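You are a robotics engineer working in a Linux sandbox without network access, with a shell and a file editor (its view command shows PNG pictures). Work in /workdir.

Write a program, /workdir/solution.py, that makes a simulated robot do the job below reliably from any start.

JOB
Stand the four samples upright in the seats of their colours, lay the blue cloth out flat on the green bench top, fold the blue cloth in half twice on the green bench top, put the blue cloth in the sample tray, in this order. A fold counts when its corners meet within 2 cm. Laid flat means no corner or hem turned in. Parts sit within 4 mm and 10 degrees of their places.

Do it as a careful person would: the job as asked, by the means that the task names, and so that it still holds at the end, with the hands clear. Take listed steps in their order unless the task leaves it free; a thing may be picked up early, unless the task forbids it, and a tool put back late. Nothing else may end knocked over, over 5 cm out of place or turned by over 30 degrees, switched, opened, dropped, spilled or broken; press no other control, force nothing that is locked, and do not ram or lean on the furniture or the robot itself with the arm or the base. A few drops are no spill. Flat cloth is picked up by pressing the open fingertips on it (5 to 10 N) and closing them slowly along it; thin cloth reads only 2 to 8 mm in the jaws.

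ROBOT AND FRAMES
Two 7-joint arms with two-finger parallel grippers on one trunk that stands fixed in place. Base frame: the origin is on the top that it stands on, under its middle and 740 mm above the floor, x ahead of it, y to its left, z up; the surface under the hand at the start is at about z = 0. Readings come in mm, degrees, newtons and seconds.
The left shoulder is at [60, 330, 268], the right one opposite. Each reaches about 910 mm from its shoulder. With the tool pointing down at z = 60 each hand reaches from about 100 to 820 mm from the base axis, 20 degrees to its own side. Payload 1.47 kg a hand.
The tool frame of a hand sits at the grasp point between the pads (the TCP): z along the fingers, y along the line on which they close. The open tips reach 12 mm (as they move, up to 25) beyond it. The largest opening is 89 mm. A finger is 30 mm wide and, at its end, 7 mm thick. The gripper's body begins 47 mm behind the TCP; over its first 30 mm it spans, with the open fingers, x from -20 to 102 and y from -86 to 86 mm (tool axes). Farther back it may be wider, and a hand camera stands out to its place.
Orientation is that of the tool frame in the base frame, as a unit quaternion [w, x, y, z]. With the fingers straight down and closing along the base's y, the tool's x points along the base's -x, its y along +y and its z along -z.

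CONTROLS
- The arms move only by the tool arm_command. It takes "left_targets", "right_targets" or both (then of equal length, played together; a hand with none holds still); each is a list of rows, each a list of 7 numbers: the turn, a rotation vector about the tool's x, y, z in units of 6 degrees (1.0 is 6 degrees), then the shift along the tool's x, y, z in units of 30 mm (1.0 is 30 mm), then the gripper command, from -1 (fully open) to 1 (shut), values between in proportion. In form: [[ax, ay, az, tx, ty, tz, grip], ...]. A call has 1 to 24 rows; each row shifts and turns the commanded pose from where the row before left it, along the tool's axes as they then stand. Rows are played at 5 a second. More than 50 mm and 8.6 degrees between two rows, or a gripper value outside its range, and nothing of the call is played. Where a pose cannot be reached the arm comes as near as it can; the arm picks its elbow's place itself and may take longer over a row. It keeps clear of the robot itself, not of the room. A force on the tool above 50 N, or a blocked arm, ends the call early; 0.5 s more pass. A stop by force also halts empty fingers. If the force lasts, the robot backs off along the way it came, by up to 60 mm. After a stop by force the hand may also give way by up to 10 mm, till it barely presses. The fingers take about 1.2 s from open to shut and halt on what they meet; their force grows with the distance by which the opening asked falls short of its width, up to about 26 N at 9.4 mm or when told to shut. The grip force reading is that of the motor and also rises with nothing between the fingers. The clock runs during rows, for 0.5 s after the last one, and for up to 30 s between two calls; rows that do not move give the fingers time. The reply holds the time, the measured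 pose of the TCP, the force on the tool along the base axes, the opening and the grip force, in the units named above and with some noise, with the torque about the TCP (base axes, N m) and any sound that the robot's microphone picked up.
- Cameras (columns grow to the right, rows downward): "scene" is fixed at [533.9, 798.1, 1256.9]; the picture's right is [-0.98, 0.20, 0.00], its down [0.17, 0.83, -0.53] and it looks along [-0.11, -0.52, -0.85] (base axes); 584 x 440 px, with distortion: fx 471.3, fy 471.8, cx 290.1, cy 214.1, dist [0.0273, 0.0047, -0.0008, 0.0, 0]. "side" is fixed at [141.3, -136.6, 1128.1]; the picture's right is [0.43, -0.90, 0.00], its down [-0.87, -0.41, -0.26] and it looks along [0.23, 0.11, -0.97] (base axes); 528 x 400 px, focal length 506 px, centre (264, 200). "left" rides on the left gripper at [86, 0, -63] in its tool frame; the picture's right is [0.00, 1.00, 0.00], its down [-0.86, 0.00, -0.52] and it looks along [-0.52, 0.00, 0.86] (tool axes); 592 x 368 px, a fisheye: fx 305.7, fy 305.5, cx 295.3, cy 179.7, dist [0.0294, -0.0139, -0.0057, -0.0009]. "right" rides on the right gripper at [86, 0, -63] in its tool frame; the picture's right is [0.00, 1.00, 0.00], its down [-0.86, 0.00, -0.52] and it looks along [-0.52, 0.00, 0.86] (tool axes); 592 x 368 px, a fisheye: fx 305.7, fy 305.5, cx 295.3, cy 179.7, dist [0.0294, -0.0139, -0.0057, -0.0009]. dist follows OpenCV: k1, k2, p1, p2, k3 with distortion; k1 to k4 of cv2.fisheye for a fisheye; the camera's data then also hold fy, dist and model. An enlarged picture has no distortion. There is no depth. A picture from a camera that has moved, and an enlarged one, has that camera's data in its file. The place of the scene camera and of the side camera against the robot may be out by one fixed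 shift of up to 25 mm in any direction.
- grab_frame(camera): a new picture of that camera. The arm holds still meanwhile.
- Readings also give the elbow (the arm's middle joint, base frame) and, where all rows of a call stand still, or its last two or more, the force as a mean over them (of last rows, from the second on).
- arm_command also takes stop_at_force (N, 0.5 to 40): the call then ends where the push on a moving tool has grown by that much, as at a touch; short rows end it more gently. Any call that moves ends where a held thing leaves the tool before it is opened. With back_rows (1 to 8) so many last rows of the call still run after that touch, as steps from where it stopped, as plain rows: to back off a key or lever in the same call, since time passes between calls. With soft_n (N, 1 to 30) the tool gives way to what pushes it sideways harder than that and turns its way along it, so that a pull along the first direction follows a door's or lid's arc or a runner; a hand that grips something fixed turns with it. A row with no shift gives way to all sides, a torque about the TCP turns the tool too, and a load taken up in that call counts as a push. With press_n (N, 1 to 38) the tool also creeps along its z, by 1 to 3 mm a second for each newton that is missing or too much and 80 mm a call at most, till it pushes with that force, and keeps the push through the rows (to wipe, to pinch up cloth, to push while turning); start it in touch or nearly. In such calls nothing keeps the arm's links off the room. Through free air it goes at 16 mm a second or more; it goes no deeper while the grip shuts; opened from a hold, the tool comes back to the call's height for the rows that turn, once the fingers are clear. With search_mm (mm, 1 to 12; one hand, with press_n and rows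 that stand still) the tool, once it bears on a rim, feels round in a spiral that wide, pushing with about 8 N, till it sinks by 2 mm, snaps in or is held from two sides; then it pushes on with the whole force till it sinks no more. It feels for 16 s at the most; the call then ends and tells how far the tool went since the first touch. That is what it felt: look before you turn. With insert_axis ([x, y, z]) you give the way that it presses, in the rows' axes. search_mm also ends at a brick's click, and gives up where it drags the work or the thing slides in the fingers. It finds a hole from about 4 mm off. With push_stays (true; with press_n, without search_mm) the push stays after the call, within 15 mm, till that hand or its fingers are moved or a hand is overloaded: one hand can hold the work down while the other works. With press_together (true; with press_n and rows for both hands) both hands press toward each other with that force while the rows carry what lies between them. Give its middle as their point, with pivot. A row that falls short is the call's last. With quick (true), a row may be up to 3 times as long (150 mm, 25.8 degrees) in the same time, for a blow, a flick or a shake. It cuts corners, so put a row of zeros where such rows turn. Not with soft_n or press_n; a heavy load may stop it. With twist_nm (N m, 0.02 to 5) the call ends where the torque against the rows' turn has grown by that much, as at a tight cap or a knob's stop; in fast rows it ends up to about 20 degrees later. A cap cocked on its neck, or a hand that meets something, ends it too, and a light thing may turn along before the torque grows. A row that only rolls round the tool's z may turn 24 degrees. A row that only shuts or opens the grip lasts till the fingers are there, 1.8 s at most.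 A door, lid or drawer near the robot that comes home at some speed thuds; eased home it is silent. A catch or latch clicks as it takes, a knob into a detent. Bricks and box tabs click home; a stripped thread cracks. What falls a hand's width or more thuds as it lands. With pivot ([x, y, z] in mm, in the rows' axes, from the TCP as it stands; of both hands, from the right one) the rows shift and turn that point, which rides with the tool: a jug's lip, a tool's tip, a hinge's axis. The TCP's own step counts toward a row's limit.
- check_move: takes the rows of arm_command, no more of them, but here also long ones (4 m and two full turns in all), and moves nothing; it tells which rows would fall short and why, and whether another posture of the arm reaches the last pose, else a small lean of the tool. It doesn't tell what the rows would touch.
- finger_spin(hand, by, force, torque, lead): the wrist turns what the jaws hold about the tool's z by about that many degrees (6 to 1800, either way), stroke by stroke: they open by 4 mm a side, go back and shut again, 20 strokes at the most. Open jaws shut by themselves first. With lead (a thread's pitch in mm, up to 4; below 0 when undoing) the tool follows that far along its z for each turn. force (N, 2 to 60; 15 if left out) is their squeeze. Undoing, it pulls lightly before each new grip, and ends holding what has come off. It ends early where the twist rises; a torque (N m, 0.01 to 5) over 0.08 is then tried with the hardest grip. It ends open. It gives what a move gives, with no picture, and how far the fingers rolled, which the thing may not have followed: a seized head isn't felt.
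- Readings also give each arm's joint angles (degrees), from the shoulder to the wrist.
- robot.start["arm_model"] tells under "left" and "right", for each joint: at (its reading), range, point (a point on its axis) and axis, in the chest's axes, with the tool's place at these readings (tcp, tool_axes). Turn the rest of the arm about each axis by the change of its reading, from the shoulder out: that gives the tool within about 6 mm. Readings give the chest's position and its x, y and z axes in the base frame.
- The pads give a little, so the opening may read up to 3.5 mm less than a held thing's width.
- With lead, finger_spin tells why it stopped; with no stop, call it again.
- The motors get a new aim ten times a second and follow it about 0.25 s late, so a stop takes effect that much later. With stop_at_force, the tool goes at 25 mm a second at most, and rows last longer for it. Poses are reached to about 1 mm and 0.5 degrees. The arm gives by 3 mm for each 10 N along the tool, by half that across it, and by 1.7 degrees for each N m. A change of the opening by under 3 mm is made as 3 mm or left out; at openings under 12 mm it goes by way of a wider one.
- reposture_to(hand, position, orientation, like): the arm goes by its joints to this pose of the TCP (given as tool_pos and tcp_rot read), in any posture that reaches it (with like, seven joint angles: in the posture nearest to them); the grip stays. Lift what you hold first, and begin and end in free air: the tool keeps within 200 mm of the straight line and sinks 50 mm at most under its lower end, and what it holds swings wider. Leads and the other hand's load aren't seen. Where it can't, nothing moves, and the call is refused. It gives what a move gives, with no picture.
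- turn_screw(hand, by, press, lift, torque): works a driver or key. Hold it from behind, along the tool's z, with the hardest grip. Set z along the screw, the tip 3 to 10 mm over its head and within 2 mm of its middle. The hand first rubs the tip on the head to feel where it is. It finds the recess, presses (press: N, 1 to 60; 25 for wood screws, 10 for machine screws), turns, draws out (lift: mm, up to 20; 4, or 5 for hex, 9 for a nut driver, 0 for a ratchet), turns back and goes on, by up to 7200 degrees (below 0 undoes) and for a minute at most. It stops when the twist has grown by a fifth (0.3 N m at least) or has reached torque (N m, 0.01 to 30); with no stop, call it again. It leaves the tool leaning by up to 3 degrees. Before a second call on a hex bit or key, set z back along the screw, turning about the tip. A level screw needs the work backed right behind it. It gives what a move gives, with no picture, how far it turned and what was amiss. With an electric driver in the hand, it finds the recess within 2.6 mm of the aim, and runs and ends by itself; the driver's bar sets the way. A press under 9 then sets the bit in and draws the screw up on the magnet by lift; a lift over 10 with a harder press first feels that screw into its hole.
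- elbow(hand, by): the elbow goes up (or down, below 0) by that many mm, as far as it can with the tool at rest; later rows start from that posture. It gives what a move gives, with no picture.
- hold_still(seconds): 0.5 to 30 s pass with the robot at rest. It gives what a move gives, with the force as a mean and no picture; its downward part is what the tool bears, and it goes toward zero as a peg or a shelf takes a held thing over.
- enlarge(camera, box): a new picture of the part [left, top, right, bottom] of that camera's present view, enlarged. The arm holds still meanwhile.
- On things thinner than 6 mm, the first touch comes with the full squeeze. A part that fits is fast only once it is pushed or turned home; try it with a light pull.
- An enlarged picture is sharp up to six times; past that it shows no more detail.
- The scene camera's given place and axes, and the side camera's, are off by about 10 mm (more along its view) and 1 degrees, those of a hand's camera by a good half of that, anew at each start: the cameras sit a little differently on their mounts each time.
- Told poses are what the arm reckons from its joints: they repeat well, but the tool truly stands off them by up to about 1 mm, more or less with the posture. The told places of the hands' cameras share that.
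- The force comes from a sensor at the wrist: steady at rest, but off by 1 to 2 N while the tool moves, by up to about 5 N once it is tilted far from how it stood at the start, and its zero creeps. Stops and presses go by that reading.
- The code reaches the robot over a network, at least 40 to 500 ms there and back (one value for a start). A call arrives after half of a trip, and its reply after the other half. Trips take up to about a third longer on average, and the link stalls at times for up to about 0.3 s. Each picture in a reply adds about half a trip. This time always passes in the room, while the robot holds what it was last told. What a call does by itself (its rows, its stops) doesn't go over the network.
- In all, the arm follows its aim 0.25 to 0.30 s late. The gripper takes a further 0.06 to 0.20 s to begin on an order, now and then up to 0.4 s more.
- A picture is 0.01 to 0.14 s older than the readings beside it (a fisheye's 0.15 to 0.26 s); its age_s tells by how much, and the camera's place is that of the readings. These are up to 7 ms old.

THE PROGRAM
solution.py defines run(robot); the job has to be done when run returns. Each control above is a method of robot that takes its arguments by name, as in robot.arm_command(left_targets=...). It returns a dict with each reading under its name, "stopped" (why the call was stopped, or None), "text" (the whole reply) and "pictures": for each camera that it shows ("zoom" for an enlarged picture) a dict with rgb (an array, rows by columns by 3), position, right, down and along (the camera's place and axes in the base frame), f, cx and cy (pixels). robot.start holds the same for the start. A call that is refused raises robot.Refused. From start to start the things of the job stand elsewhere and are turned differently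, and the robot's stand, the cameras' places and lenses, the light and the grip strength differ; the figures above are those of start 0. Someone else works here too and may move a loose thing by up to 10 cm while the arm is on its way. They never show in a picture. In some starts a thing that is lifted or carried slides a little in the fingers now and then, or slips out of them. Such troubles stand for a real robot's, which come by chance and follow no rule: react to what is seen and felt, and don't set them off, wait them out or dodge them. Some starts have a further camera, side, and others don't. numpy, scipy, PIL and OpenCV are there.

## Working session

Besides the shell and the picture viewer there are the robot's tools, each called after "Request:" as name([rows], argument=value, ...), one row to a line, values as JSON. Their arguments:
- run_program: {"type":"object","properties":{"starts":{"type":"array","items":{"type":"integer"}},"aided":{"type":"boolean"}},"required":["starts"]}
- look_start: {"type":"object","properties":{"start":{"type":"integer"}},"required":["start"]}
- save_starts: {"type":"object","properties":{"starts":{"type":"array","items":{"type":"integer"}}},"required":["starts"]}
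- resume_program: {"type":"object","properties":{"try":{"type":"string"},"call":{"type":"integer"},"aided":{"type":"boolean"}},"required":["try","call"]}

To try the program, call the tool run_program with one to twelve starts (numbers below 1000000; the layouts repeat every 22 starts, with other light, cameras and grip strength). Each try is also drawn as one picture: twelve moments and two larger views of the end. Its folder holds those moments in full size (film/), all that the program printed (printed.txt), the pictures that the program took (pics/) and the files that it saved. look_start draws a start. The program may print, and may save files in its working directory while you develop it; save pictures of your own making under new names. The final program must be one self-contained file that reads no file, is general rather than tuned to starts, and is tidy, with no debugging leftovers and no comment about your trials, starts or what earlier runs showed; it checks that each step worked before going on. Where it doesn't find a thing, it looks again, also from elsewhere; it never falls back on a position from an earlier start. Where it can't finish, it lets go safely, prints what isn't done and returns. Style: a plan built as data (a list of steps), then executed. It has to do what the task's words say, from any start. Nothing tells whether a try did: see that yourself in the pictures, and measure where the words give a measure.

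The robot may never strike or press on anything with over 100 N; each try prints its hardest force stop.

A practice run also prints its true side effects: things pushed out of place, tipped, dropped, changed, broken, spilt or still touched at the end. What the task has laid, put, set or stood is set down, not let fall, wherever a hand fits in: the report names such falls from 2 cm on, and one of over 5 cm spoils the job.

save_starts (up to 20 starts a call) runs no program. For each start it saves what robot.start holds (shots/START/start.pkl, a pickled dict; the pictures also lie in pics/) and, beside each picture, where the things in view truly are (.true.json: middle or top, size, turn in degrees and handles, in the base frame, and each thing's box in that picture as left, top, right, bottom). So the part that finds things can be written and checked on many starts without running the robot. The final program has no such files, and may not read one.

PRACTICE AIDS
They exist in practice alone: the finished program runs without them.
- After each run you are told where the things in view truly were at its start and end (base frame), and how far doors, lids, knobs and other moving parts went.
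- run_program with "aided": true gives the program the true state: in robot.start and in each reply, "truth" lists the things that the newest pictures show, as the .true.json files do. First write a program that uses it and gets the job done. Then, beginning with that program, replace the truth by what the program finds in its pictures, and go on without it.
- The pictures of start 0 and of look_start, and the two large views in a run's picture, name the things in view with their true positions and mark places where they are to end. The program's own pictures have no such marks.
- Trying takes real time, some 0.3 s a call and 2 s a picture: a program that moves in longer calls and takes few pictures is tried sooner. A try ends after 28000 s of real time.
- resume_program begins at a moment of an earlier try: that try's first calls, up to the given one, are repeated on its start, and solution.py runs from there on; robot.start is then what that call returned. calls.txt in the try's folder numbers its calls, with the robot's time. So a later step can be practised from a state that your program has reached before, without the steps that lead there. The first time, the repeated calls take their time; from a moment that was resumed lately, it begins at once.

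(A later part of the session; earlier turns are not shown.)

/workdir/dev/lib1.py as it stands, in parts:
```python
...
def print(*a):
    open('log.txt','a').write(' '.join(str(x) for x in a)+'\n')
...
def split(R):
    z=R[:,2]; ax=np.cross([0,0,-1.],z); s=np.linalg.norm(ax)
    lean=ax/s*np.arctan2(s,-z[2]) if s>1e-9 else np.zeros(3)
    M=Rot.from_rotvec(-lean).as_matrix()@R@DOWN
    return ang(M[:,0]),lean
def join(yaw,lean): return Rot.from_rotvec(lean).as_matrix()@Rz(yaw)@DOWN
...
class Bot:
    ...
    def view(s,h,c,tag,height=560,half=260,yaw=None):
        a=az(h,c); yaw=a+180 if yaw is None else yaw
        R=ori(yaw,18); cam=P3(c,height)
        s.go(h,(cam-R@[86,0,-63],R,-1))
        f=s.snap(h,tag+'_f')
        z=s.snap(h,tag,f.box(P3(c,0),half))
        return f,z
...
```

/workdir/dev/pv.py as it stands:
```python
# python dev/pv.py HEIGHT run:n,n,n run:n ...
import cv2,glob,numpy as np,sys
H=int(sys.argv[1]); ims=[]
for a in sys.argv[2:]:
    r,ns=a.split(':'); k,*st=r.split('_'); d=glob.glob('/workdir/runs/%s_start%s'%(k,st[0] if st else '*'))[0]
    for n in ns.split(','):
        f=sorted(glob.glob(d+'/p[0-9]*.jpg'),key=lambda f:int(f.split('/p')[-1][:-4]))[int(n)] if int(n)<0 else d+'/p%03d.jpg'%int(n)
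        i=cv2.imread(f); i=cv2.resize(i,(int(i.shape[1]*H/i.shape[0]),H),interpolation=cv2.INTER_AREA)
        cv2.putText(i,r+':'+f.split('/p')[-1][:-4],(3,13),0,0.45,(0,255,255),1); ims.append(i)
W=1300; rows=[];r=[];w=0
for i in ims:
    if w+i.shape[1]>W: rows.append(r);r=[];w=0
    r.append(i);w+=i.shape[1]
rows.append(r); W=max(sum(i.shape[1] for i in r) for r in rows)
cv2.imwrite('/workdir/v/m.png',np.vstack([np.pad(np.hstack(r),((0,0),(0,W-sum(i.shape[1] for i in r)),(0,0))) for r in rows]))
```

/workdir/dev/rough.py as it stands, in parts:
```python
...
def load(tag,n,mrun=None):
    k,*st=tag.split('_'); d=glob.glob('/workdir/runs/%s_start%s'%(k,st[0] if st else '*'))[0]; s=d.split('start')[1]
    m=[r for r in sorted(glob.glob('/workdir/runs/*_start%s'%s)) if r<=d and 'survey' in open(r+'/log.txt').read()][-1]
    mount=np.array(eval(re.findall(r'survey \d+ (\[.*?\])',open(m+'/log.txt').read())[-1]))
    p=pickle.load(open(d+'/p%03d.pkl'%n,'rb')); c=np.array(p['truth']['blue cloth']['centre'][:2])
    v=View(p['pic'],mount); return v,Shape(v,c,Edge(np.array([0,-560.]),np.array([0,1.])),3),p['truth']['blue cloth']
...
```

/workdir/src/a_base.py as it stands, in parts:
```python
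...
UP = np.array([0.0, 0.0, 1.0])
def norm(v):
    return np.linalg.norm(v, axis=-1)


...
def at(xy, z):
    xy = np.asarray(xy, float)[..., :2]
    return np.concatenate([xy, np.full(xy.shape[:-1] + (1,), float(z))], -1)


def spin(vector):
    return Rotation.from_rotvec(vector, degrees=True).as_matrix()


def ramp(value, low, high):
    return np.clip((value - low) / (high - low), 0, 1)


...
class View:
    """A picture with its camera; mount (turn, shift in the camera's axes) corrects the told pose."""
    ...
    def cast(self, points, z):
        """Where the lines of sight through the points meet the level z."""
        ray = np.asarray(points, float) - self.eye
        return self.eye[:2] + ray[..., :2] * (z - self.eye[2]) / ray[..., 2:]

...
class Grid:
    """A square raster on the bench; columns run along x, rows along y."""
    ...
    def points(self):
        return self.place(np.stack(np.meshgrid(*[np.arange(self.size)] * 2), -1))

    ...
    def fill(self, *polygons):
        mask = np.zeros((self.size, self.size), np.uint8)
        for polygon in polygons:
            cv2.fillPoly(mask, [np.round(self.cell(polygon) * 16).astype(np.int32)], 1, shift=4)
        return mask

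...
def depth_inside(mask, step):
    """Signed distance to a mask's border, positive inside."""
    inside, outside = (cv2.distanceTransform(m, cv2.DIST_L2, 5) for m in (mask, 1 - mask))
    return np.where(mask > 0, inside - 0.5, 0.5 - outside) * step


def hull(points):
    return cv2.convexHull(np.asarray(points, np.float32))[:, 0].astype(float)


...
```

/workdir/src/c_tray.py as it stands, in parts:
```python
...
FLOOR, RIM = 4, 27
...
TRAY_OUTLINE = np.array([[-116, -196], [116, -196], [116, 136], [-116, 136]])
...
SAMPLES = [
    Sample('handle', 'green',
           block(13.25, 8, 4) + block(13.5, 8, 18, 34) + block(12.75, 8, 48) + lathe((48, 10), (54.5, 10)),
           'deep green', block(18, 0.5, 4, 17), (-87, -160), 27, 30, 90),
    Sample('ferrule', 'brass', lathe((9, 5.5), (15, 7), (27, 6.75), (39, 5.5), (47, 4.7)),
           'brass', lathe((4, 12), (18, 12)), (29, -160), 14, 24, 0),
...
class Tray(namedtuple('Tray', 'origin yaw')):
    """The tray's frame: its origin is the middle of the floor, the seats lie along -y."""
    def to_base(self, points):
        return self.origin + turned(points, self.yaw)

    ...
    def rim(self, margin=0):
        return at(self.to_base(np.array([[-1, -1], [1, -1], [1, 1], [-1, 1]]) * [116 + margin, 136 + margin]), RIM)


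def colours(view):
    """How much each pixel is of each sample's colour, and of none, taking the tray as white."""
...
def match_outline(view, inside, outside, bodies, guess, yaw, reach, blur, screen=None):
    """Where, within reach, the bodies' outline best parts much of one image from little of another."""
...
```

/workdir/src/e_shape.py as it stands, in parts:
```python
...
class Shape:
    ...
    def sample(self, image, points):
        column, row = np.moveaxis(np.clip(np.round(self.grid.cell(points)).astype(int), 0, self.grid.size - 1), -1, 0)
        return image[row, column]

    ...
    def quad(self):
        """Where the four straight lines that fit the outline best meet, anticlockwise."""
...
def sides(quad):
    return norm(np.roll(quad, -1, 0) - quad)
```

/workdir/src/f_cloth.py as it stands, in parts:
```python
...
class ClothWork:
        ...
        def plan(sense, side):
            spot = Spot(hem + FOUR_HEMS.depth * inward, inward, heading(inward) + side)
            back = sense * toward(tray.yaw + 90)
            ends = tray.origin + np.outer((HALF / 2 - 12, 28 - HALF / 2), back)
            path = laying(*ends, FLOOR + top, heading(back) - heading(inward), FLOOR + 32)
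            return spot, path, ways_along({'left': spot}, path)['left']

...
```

View /workdir/v/m.png

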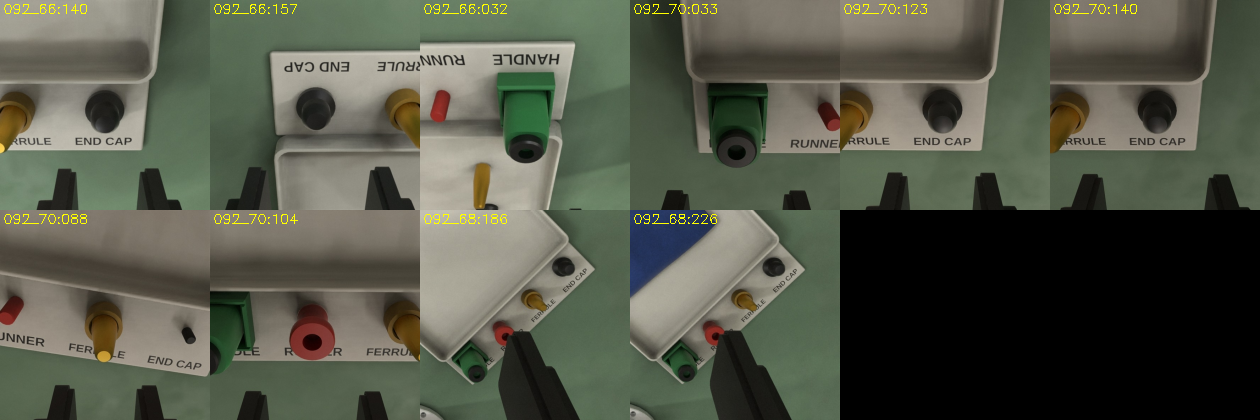

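```bash
cd /workdir; cp -r src dev/src_ctx6; cat > dev/fill.py <<'E'
import sys,glob,pickle,re
for f in ('a_base','b_arms','c_tray'): exec(open(f'/workdir/src/{f}.py').read())
N={'end cap': 'black end cap', 'runner': 'red runner', 'ferrule': 'brass ferrule', 'handle': 'green handle'}
def silhouette(view, bodies, place, yaw, level):
    return [hull(view.cast(np.vstack(pair) @ spin(yaw * UP).T + at(place, 0), level)) for body in bodies for pair in zip(body, body[1:])]
def cover(view, share, sample, tray):
    place=tray.to_base(sample.place)
    grid=Grid(place,70,0.5)
    body,seat=(depth_inside(grid.fill(*silhouette(view,[b],place,tray.yaw,FLOOR)),0.5) for b in (sample.body,sample.seat))
    part=(body>1.5)&(seat<-2.5)&(grid.fill(tray.to_base(TRAY_OUTLINE))>0)
    return view.plan(grid,FLOOR,np.maximum(share['any'],ramp(share['dark'],0.4,0.6)).astype(np.float32))[part].mean(), part.sum()/4
out={}
for d in sorted(glob.glob('runs/03[4-7]*')+glob.glob('runs/092*')):
    tray=None
    for l in open(d+'/log.txt'):
        m=re.match(r'#(\d+) survey \d+ (\[.*?\]) \((\[.*?\]),(.*?)\)',l)
        if m: mount=np.array(eval(m[2])); tray=Tray(np.array(eval(m[3]),float),float(m[4]))
        m=re.match(r'#(\d+) (seat (handle|ferrule|runner|end cap)|confirm)',l)
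        if m and tray is not None:
            try: p=pickle.load(open(d+'/p%03d.pkl'%int(m[1]),'rb'))
            except Exception: continue
            v=View(p['pic'],mount); sh=colours(v)
            for s in SAMPLES:
                if m[3] in (None,s.name):
                    t=p['truth'].get(N[s.name]); 
                    if not t: continue
                    true=norm(np.array(t['centre'][:2])-tray.to_base(s.place))<6
                    c,a=cover(v,sh,s,tray)
                    out.setdefault((s.name,bool(true)),[]).append((round(float(c),2),int(a),d[5:8]+'_'+d.split('start')[1]+':'+m[1]))
for k in sorted(out):
    v=sorted(out[k]); print(k,len(v),v[:3] if k[1] else v[-3:], 'minarea',min(x[1] for x in v))
E
python dev/fill.py
```

```text
('end cap', False) 5 [(0.0, 334, '092_66:99'), (0.01, 336, '092_70:107'), (0.02, 334, '092_68:71')] minarea 325
('end cap', True) 47 [(0.0, 320, '037_60:28'), (0.0, 326, '036_7:26'), (0.0, 327, '037_55:26')] minarea 313
('ferrule', False) 5 [(0.18, 94, '092_70:69'), (0.28, 83, '092_68:34'), (0.93, 68, '092_67:33')] minarea 68
('ferrule', True) 29 [(0.06, 123, '037_50:60'), (0.15, 129, '037_61:60'), (0.15, 130, '037_54:62')] minarea 30
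('handle', False) 4 [(0.09, 229, '092_70:18'), (0.38, 365, '092_67:17'), (0.62, 62, '092_68:17')] minarea 62
('handle', True) 29 [(0.0, 133, '036_20:76'), (0.07, 226, '037_50:78'), (0.09, 234, '037_54:78')] minarea 24
('runner', False) 4 [(0.09, 468, '092_70:91'), (0.18, 444, '092_68:53'), (0.42, 437, '092_67:55')] minarea 437
('runner', True) 30 [(0.07, 434, '037_50:43'), (0.08, 473, '037_61:44'), (0.09, 441, '037_54:46')] minarea 334
```

```bash
cd /workdir; python dev/pv.py 210 092_67:33,17,55 092_68:17 037_60:28 036_7:26 037_50:60,78,43 036_20:76 037_54:62; sed -n 1,30p runs/037_start50/log.txt | cut -c1-150
```

```text
#6 outline [142,595] 126 0.70
#9 ends (0.00,0.61)
#16 sample end cap [171,659] 0.62
#16 sample runner [150,539] 0.92
#16 sample ferrule [91.9,606] 0.83
#16 sample handle [227,592] 0.83
#16 survey 22 [0.94,-0.33,-0.11,-2.5,-0.64,-7.0] ([173,625],307) {end cap:[168,671] runner:[148,550] ferrule:[89.3,618] handle:[226,603]} {end cap:306
#16 grip end cap (270,-20) 11.7
#19 hover end cap [1.10,-0.34] 0.69
#22 gripped t50 ([172,675,38],[0,0,0],18.0)
#26 seat end cap [0.67,0.25] 0.83
#29 lowered t60 ([102,462,39],[0,0,1],18.0)
#29    off [0.05,0.43,0.41]
#33 seat end cap [-0.09,-0.31] 0.76
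#33 grip runner (270,0) 3.1
#36 hover runner [0.36,-0.13] 0.95
#39 gripped t75 ([149,551,48],[0,0,0],25.9)
#43 seat runner [-0.53,-0.49] 0.95
#45 lowered t84 ([28,552,49],[0,0,0],25.9)
#45    off [-0.36,0.53,0.62]
#49 seat runner [-0.72,-0.43] 0.84
#49 grip ferrule (280,-10) 7.2
#52 hover ferrule [0.52,0.07] 0.92
#56 gripped t101 ([91,621,49],[0,0,0],15.1)
#60 seat ferrule [0.32,0.39] 0.93
#63 lowered t111 ([65,507,50],[0,0,0],15.1)
#63    off [-0.31,-0.07,1.16]
#67 seat ferrule [-0.41,-0.09] 0.84
#67 grip handle (270,0) 4.5
#70 hover handle [0.96,-0.26] 0.94
```

View /workdir/v/m.png

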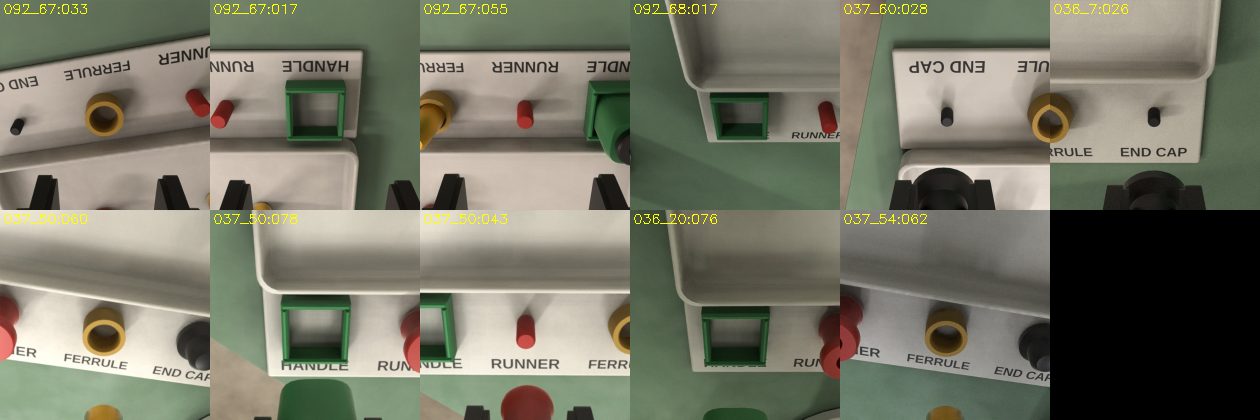

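```bash
cd /workdir; python - <<'E'
s=open('dev/fill.py').read()
s=s.replace("np.maximum(share['any'],ramp(share['dark'],0.4,0.6)).astype(np.float32)","np.float32(share[sample.colour]+share['black']*(sample.colour=='green'))")
s=s.replace("<6\n","<6 and t['foot_top_z'][0]<12\n")
s=s.replace("v[:3] if k[1] else v[-3:]","v[:4] if k[1] else v[-4:]")
open('dev/fill.py','w').write(s)
E
python dev/fill.py
```

```text
('end cap', False) 17 [(0.0, 386, '037_54:27'), (0.0, 389, '036_20:26'), (0.0, 416, '037_50:26'), (0.0, 418, '037_53:28')] minarea 320
('end cap', True) 35 [(0.61, 425, '037_53:35'), (0.68, 395, '037_54:36'), (0.7, 398, '036_20:33'), (0.7, 424, '037_50:33')] minarea 313
('ferrule', False) 17 [(0.0, 123, '037_50:60'), (0.0, 126, '036_7:60'), (0.0, 129, '037_61:60'), (0.0, 130, '037_54:62')] minarea 66
('ferrule', True) 17 [(0.25, 89, '037_55:67'), (0.73, 83, '037_48:72'), (0.96, 130, '037_54:68'), (0.97, 91, '037_53:73')] minarea 30
('handle', False) 15 [(0.23, 161, '037_55:78'), (0.45, 419, '037_47:82'), (0.57, 24, '037_60:83'), (0.62, 62, '092_68:17')] minarea 24
('handle', True) 18 [(0.42, 413, '037_47:88'), (0.48, 220, '037_54:84'), (0.48, 240, '037_61:87'), (0.59, 227, '037_48:91')] minarea 63
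('runner', False) 16 [(0.0, 473, '037_61:44'), (0.0, 498, '037_40:47'), (0.0, 508, '036_7:44'), (0.01, 446, '037_48:46')] minarea 426
('runner', True) 18 [(0.7, 338, '092_68:186'), (0.77, 334, '092_68:226'), (0.8, 483, '037_61:50'), (0.84, 437, '037_60:51')] minarea 334
```

```bash
cd /workdir; python - <<'E'
s=open('dev/fill.py').read()
s=s.replace("    part=(body>1.5)&(seat<-2.5)&(grid.fill(tray.to_base(TRAY_OUTLINE))>0)\n","    part=seat>14 if seat.max()>14 else (body>1.5)&(seat<-2)\n")
s=s.replace("share[sample.colour]+share['black']*(sample.colour=='green')","share[sample.colour]")
open('dev/fill.py','w').write(s)
E
python dev/fill.py; python dev/pv.py 260 037_55:67 037_48:72 037_53:35
```

```text
('end cap', False) 17 [(0.0, 411, '037_54:27'), (0.0, 414, '036_20:26'), (0.0, 440, '037_50:26'), (0.01, 444, '037_53:28')] minarea 342
('end cap', True) 35 [(0.62, 450, '037_53:35'), (0.69, 421, '037_54:36'), (0.71, 355, '037_48:36'), (0.71, 448, '037_50:33')] minarea 334
('ferrule', False) 17 [(0.0, 147, '036_7:60'), (0.0, 152, '037_50:60'), (0.0, 165, '037_54:62'), (0.0, 275, '036_20:60')] minarea 71
('ferrule', True) 17 [(0.27, 94, '037_55:67'), (0.73, 88, '037_48:72'), (0.87, 164, '037_50:67'), (0.96, 169, '037_54:68')] minarea 33
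('handle', False) 15 [(0.06, 218, '037_55:78'), (0.09, 233, '036_7:76'), (0.15, 255, '092_66:18'), (0.19, 250, '092_68:17')] minarea 161
('handle', True) 18 [(1.0, 167, '037_50:84'), (1.0, 169, '037_47:88'), (1.0, 175, '037_61:87'), (1.0, 176, '092_68:186')] minarea 167
('runner', False) 16 [(0.0, 542, '037_40:47'), (0.0, 557, '036_20:43'), (0.0, 574, '036_7:44'), (0.03, 479, '037_48:46')] minarea 458
('runner', True) 18 [(0.72, 368, '092_68:186'), (0.79, 364, '092_68:226'), (0.8, 517, '037_61:50'), (0.84, 490, '037_48:55')] minarea 364
```

View /workdir/v/m.png

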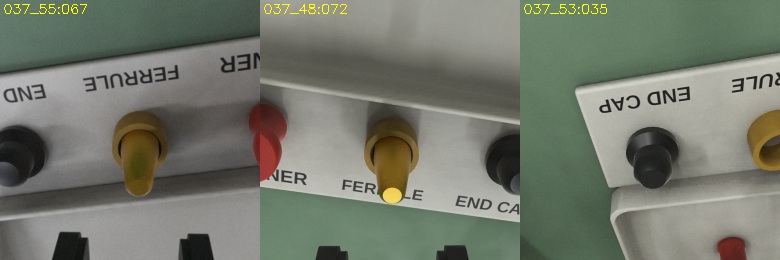

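```bash
cd /workdir; python - <<'E'
s=open('dev/fill.py').read()
s=s.replace("out={}","""def cover(view, share, sample, tray):
    own=share['any']
    f,e=(match_outline(view, own, own, b, tray.to_base(sample.place), tray.yaw, 4, 3, tray.rim(2))[1] for b in ([sample.seat,sample.body],[sample.seat]))
    return f-e, 100*f
out={}""")
open('dev/fill2.py','w').write(s)
s=open('dev/fill.py').read()
open('dev/fill.py','w').write(s.replace("share[sample.colour]","share[sample.seat_colour]"))
E
python dev/fill2.py;  python dev/fill.py
```

```text
('end cap', False) 17 [(-0.75, 8, '037_50:26'), (-0.75, 9, '037_48:27'), (-0.74, 6, '037_54:27'), (-0.72, 2, '037_60:28')] minarea 2
('end cap', True) 35 [(0.2, 65, '037_54:36'), (0.25, 71, '037_50:33'), (0.3, 69, '036_20:33'), (0.33, 73, '037_48:36')] minarea 65
('ferrule', False) 17 [(-0.2, 70, '037_47:65'), (-0.19, 70, '037_55:60'), (-0.18, 72, '092_67:33'), (-0.06, 74, '037_60:62')] minarea 46
('ferrule', True) 17 [(-0.05, 70, '036_20:66'), (0.02, 80, '036_7:66'), (0.03, 71, '037_55:67'), (0.03, 79, '037_61:69')] minarea 70
('handle', False) 15 [(-0.33, 45, '037_47:82'), (-0.21, 40, '037_60:83'), (-0.2, 71, '092_66:18'), (-0.04, 72, '092_67:17')] minarea 35
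('handle', True) 18 [(-0.21, 59, '037_54:84'), (-0.17, 60, '037_53:91'), (-0.15, 61, '037_48:91'), (-0.11, 67, '092_70:33')] minarea 56
('runner', False) 16 [(-0.77, 18, '037_55:44'), (-0.76, 18, '037_47:47'), (-0.73, 20, '037_60:44'), (-0.72, 22, '092_67:55')] minarea 7
('runner', True) 18 [(0.16, 62, '092_68:186'), (0.18, 63, '092_68:226'), (0.33, 72, '037_61:50'), (0.38, 75, '037_60:51')] minarea 62
('end cap', False) 17 [(0.0, 411, '037_54:27'), (0.0, 414, '036_20:26'), (0.0, 440, '037_50:26'), (0.01, 444, '037_53:28')] minarea 342
('end cap', True) 35 [(0.62, 450, '037_53:35'), (0.69, 421, '037_54:36'), (0.71, 355, '037_48:36'), (0.71, 448, '037_50:33')] minarea 334
('ferrule', False) 17 [(0.0, 147, '036_7:60'), (0.0, 152, '037_50:60'), (0.0, 165, '037_54:62'), (0.0, 275, '036_20:60')] minarea 71
('ferrule', True) 17 [(0.27, 94, '037_55:67'), (0.73, 88, '037_48:72'), (0.87, 164, '037_50:67'), (0.96, 169, '037_54:68')] minarea 33
('handle', False) 15 [(0.03, 218, '037_55:78'), (0.06, 233, '036_7:76'), (0.1, 255, '092_66:18'), (0.16, 250, '092_68:17')] minarea 161
('handle', True) 18 [(0.8, 167, '037_50:84'), (0.86, 192, '037_53:91'), (0.91, 187, '037_54:84'), (0.91, 230, '037_40:88')] minarea 167
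('runner', False) 16 [(0.0, 542, '037_40:47'), (0.0, 557, '036_20:43'), (0.0, 574, '036_7:44'), (0.03, 479, '037_48:46')] minarea 458
('runner', True) 18 [(0.72, 368, '092_68:186'), (0.79, 364, '092_68:226'), (0.8, 517, '037_61:50'), (0.84, 490, '037_48:55')] minarea 364
```

```bash
cd /workdir; cat > dev/crease.py <<'E'
exec(open('/workdir/dev/rough.py').read().split("if __name__")[0])
def creases(v,s,level=4,thr=0.03):
    light=np.log(v.plan(s.grid,level,cv2.GaussianBlur(v.rgb.astype(np.float32),(0,0),1)).sum(-1)+10)
    slope=np.hypot(*np.gradient(cv2.GaussianBlur(light,(0,0),0.7),s.grid.step))
    depth=depth_inside(s.mask,s.grid.step)
    return s.grid.points()[(slope>thr)&(depth>6)], depth[(slope>thr)&(depth>6)]
if __name__=='__main__':
  for d in sorted(glob.glob('runs/*')):
    if d[5:8]<sys.argv[1]: continue
    for l in open(d+'/log.txt'):
        m=re.match(r'#(\d+) (FOLD|TRAY)',l)
        if not m: continue
        tag=d[5:8]+'_'+d.split('start')[1]
        try: v,s,t=load(tag,int(m[1]))
        except Exception as e: print(tag,'?',e); continue
        C=np.array(t['own_corners']); q=s.quad(); P,D=creases(v,s)
        big=max(sides(q))>300
        gap=min(max(norm(C[a]-C[b]),norm(C[c]-C[e])) for a,b,c,e in((0,1,3,2),(0,3,1,2))) if big else max(norm(C[i]-C[j]) for i,j in combinations(range(4),2))
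        out=[]
        for c in q:
            near=D[norm(P-c)<90] if len(P) else D
            out.append('%s%3d/%3d/%3d'%('*' if (norm(C[:,:2]-c)<45).any() else ' ',(near>12).sum(),(near>18).sum(),(near>26).sum()))
        print(tag,m[1],m[2],'1' if big else '2','gap %3d'%gap,' '.join(out),'all>18 %d >26 %d'%((D>18).sum(),(D>26).sum()))
E
python dev/crease.py 078; cat runs/087_start3/log.txt | cut -c1-200; tail -12 runs/091_start3/log.txt | cut -c1-200
```

```text
078_3 21 FOLD 1 gap  12 *  0/  0/  0    0/  0/  0    0/  0/  0 *  0/  0/  0 all>18 0 >26 0
079_3 25 FOLD 2 gap  40 *  4/  0/  0    0/  0/  0    0/  0/  0    4/  0/  0 all>18 0 >26 0
080_3 15 FOLD 2 gap  13    0/  0/  0    0/  0/  0  271/145/ 42 *  0/  0/  0 all>18 145 >26 42
081_3 15 FOLD 2 gap  38   27/  0/  0    0/  0/  0   30/  0/  0 *235/201/171 all>18 288 >26 258
082_3 15 FOLD 2 gap  28   32/  0/  0    0/  0/  0  153/ 33/  0 * 58/ 21/  0 all>18 54 >26 0
083_3 15 FOLD 2 gap  25 * 46/ 32/ 19   41/  8/  0    0/  0/  0    0/  0/  0 all>18 208 >26 183
084_3 15 FOLD 2 gap  18   12/  0/  0    0/  0/  0   59/  4/  0 *  0/  0/  0 all>18 4 >26 0
085_3 15 FOLD 2 gap  15    0/  0/  0    0/  0/  0  132/ 25/  4 *  3/  0/  0 all>18 25 >26 4
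086_3 15 FOLD 2 gap  13    0/  0/  0    0/  0/  0    0/  0/  0 *  0/  0/  0 all>18 0 >26 0
090_3 24 FOLD 1 gap  11 *  0/  0/  0    0/  0/  0    0/  0/  0 *  0/  0/  0 all>18 0 >26 0
090_3 40 FOLD 2 gap 204  120/100/ 57  309/184/ 19  291/173/  9 * 91/ 21/  0 all>18 499 >26 185
091_3 24 FOLD 1 gap  17 *  0/  0/  0    0/  0/  0    0/  0/  0 *  0/  0/  0 all>18 0 >26 0
091_3 37 FOLD 2 gap   9    0/  0/  0    0/  0/  0    0/  0/  0 *  0/  0/  0 all>18 0 >26 0
091_3 54 TRAY 2 gap  32 *101/ 55/  2    0/  0/  0    0/  0/  0   43/ 43/  0 all>18 96 >26 2
092_67 224 FOLD 1 gap  20 *  0/  0/  0    0/  0/  0    0/  0/  0 *  0/  0/  0 all>18 1 >26 1
092_67 406 FOLD 1 gap  43 *  0/  0/  0   18/ 18/ 18  386/298/228 *215/204/179 all>18 838 >26 717
092_68 169 FOLD 1 gap  80 *  0/  0/  0    0/  0/  0    0/  0/  0 *  0/  0/  0 all>18 0 >26 0
092_68 182 FOLD 2 gap  90    0/  0/  0    0/  0/  0   41/ 20/  5 *318/253/167 all>18 253 >26 167
092_68 192 FOLD 2 gap  90    0/  0/  0    0/  0/  0   45/ 21/  6 *332/264/168 all>18 264 >26 168
092_68 223 TRAY 2 gap  75 *339/278/210    0/  0/  0    0/  0/  0   14/  0/  0 all>18 285 >26 217
#5 pinched t324 ([420,-57,26],[0,2,5],8.5)
#5    pinched [[367,-37,5],[354,-41,15],[349,-40,18],[355,-46,19]]
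#6    hanging [[360,-179,185],[352,-181,192],[348,-179,201],[355,-185,203]]
#6 hang t327 ([421,-195,213],[0,0,-1],7.9)
#7    laid [[367,-6,4],[351,-18,8],[346,-14,18],[353,-19,23]]
#14 look 0.25 (((359,0,1),(349,-4,1),(346,-1,2),(351,-4,7)),0.25,21.0)
#14 CARRY [163,196,162,173] [[345,-180],[507,-195],[507,1.70],[345,-6.2]] [11,13,11,4,6,8]
#14 END real 106
#29    turned [[357,-13,1],[352,-19,1],[350,-23,34],[362,-25,36]]
#37 look 0.26 (((357,-12,1),(353,-13,1),(351,-9,1),(360,-12,4)),0.25,15.0)
#37 FOLD [-1.58,4.4,-1.74,0.84] 1.16 [2.6,0.94,3.2,0.55] [4,7,4,4,8,10]
#37 carry ([430,-60.9],[0.01,-1.00],-180,0) 68.9 (198,198,224,318,335)
#42 pinched t338 ([431,-58,27],[-1,2,6],7.6)
#43 hangs t341 ([430,-193,211],[0,0,0],7.2)
#43    hangs [[362,-169,178],[354,-177,187],[352,-174,192],[361,-179,195]]
#46 carried t353 ([122,519,211],[0,0,0],7.2)
#46    carried [[50,517,177],[45,508,186],[42,510,191],[53,508,194]]
#54 look 0.23 (((-5,667,5),(-7,662,8),(-9,667,14),(6,667,36)),0.23,41.0)
#54 TRAY [155,164,180,159] 5.0 [96.2,98.2] [6,10,33,8,31,27]
#54 END real 295
```

```bash
cd /workdir; python dev/pv.py 320 091:37,54 087:14 092_68:223; cat dev/e48.py; ls runs/091_start3 runs/091_start3/film; cat runs/088_start3/log.txt runs/089_start3/log.txt | cut -c1-160
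```

```text
def trial(robot):
    arms = Arms(robot); eye = Eye(arms); cw=ClothWork(arms,eye)
    eye.mount=np.array(MOUNT)
    place=np.array(PLACE,float); inward=unit(INWARD)
    for rep in range(REPS):
        how=Pinch(*HOW)
        spot=Spot(place+how.depth*inward,inward)
        ext=HANG
        top=ext-how.depth/2+25
        end=place+[0,0]; start=place+inward*(ext-12)
        path=[(at(spot.place+inward*0.3*ext,0.55*top),0),(at(start,1.1*top),0)]
        spots=with_yaws({'left':spot},path)
        cw.pinch(spots,how); CS('pinched')
        spots=cw.follow(spots,path,20); CS('hanging'); ST(arms,'hang','left')
        spots=cw.follow(spots,laying(start,end+inward*18,top,0,32),20); CS('laid')
        cw.let_go(spots,how._replace(width=28,share=0))
        s=cw.look(); q=s.quad(); LOG('CARRY',sides(q),q,GAPS(2))
runs/091_start3:
calls.txt
film
film.png
log.txt
p003.jpg
p003.pkl
p006.jpg
p006.pkl
p008.jpg
p008.pkl
p022.jpg
p022.pkl
p024.jpg
p024.pkl
p035.jpg
p035.pkl
p037.jpg
p037.pkl
p052.jpg
p052.pkl
p054.jpg
p054.pkl
pics
printed.txt
solution.py

runs/091_start3/film:
00_237s.png
01_252s.png
02_252s.png
03_265s.png
04_280s.png
05_302s.png
06_302s.png
07_319s.png
08_337s.png
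09_357s.png
10_357s.png
11_367s.png
#5 pinched t326 ([426,-160,26],[1,-1,8],2.9)
#5    pinched [[352,-2,1],[343,-5,1],[338,-8,1],[345,-16,3]]
#6    hanging [[378,-51,6],[380,-47,9],[353,-25,23],[371,-14,28]]
#6 hang t329 ([424,-22,212],[0,0,0],2.9)
#7    laid [[378,-85,1],[361,-45,1],[348,-33,12],[366,-32,17]]
#14 look 0.22 (((378,-85,1),(361,-45,1),(347,-32,11),(365,-31,17)),0.21,32.0)
#14 CARRY [174,143,176,149] [[346,-30.6],[354,-204],[497,-216],[494,-40.1]] [43,62,58,22,22,19]
#14 END real 67
#5 pinched t326 ([461,-110,26],[3,0,8],10.1)
#5    pinched [[344,-8,1],[335,-11,1],[331,-11,1],[339,-18,3]]
#6    hanging [[393,-39,1],[376,-35,1],[364,-39,2],[371,-50,22]]
#6 hang t328 ([359,-109,168],[0,0,0],3.6)
#7    laid [[421,-42,1],[399,-37,1],[393,-37,1],[399,-38,2]]
#14 look 0.20 (((422,-42,1),(400,-37,1),(394,-36,1),(399,-38,2)),0.20,37.0)
#14 CARRY [165,160,162,133] [[373,-26.2],[370,-191],[530,-181],[507,-20.2]] [23,29,23,6,2,5]
#14 END real 64
```

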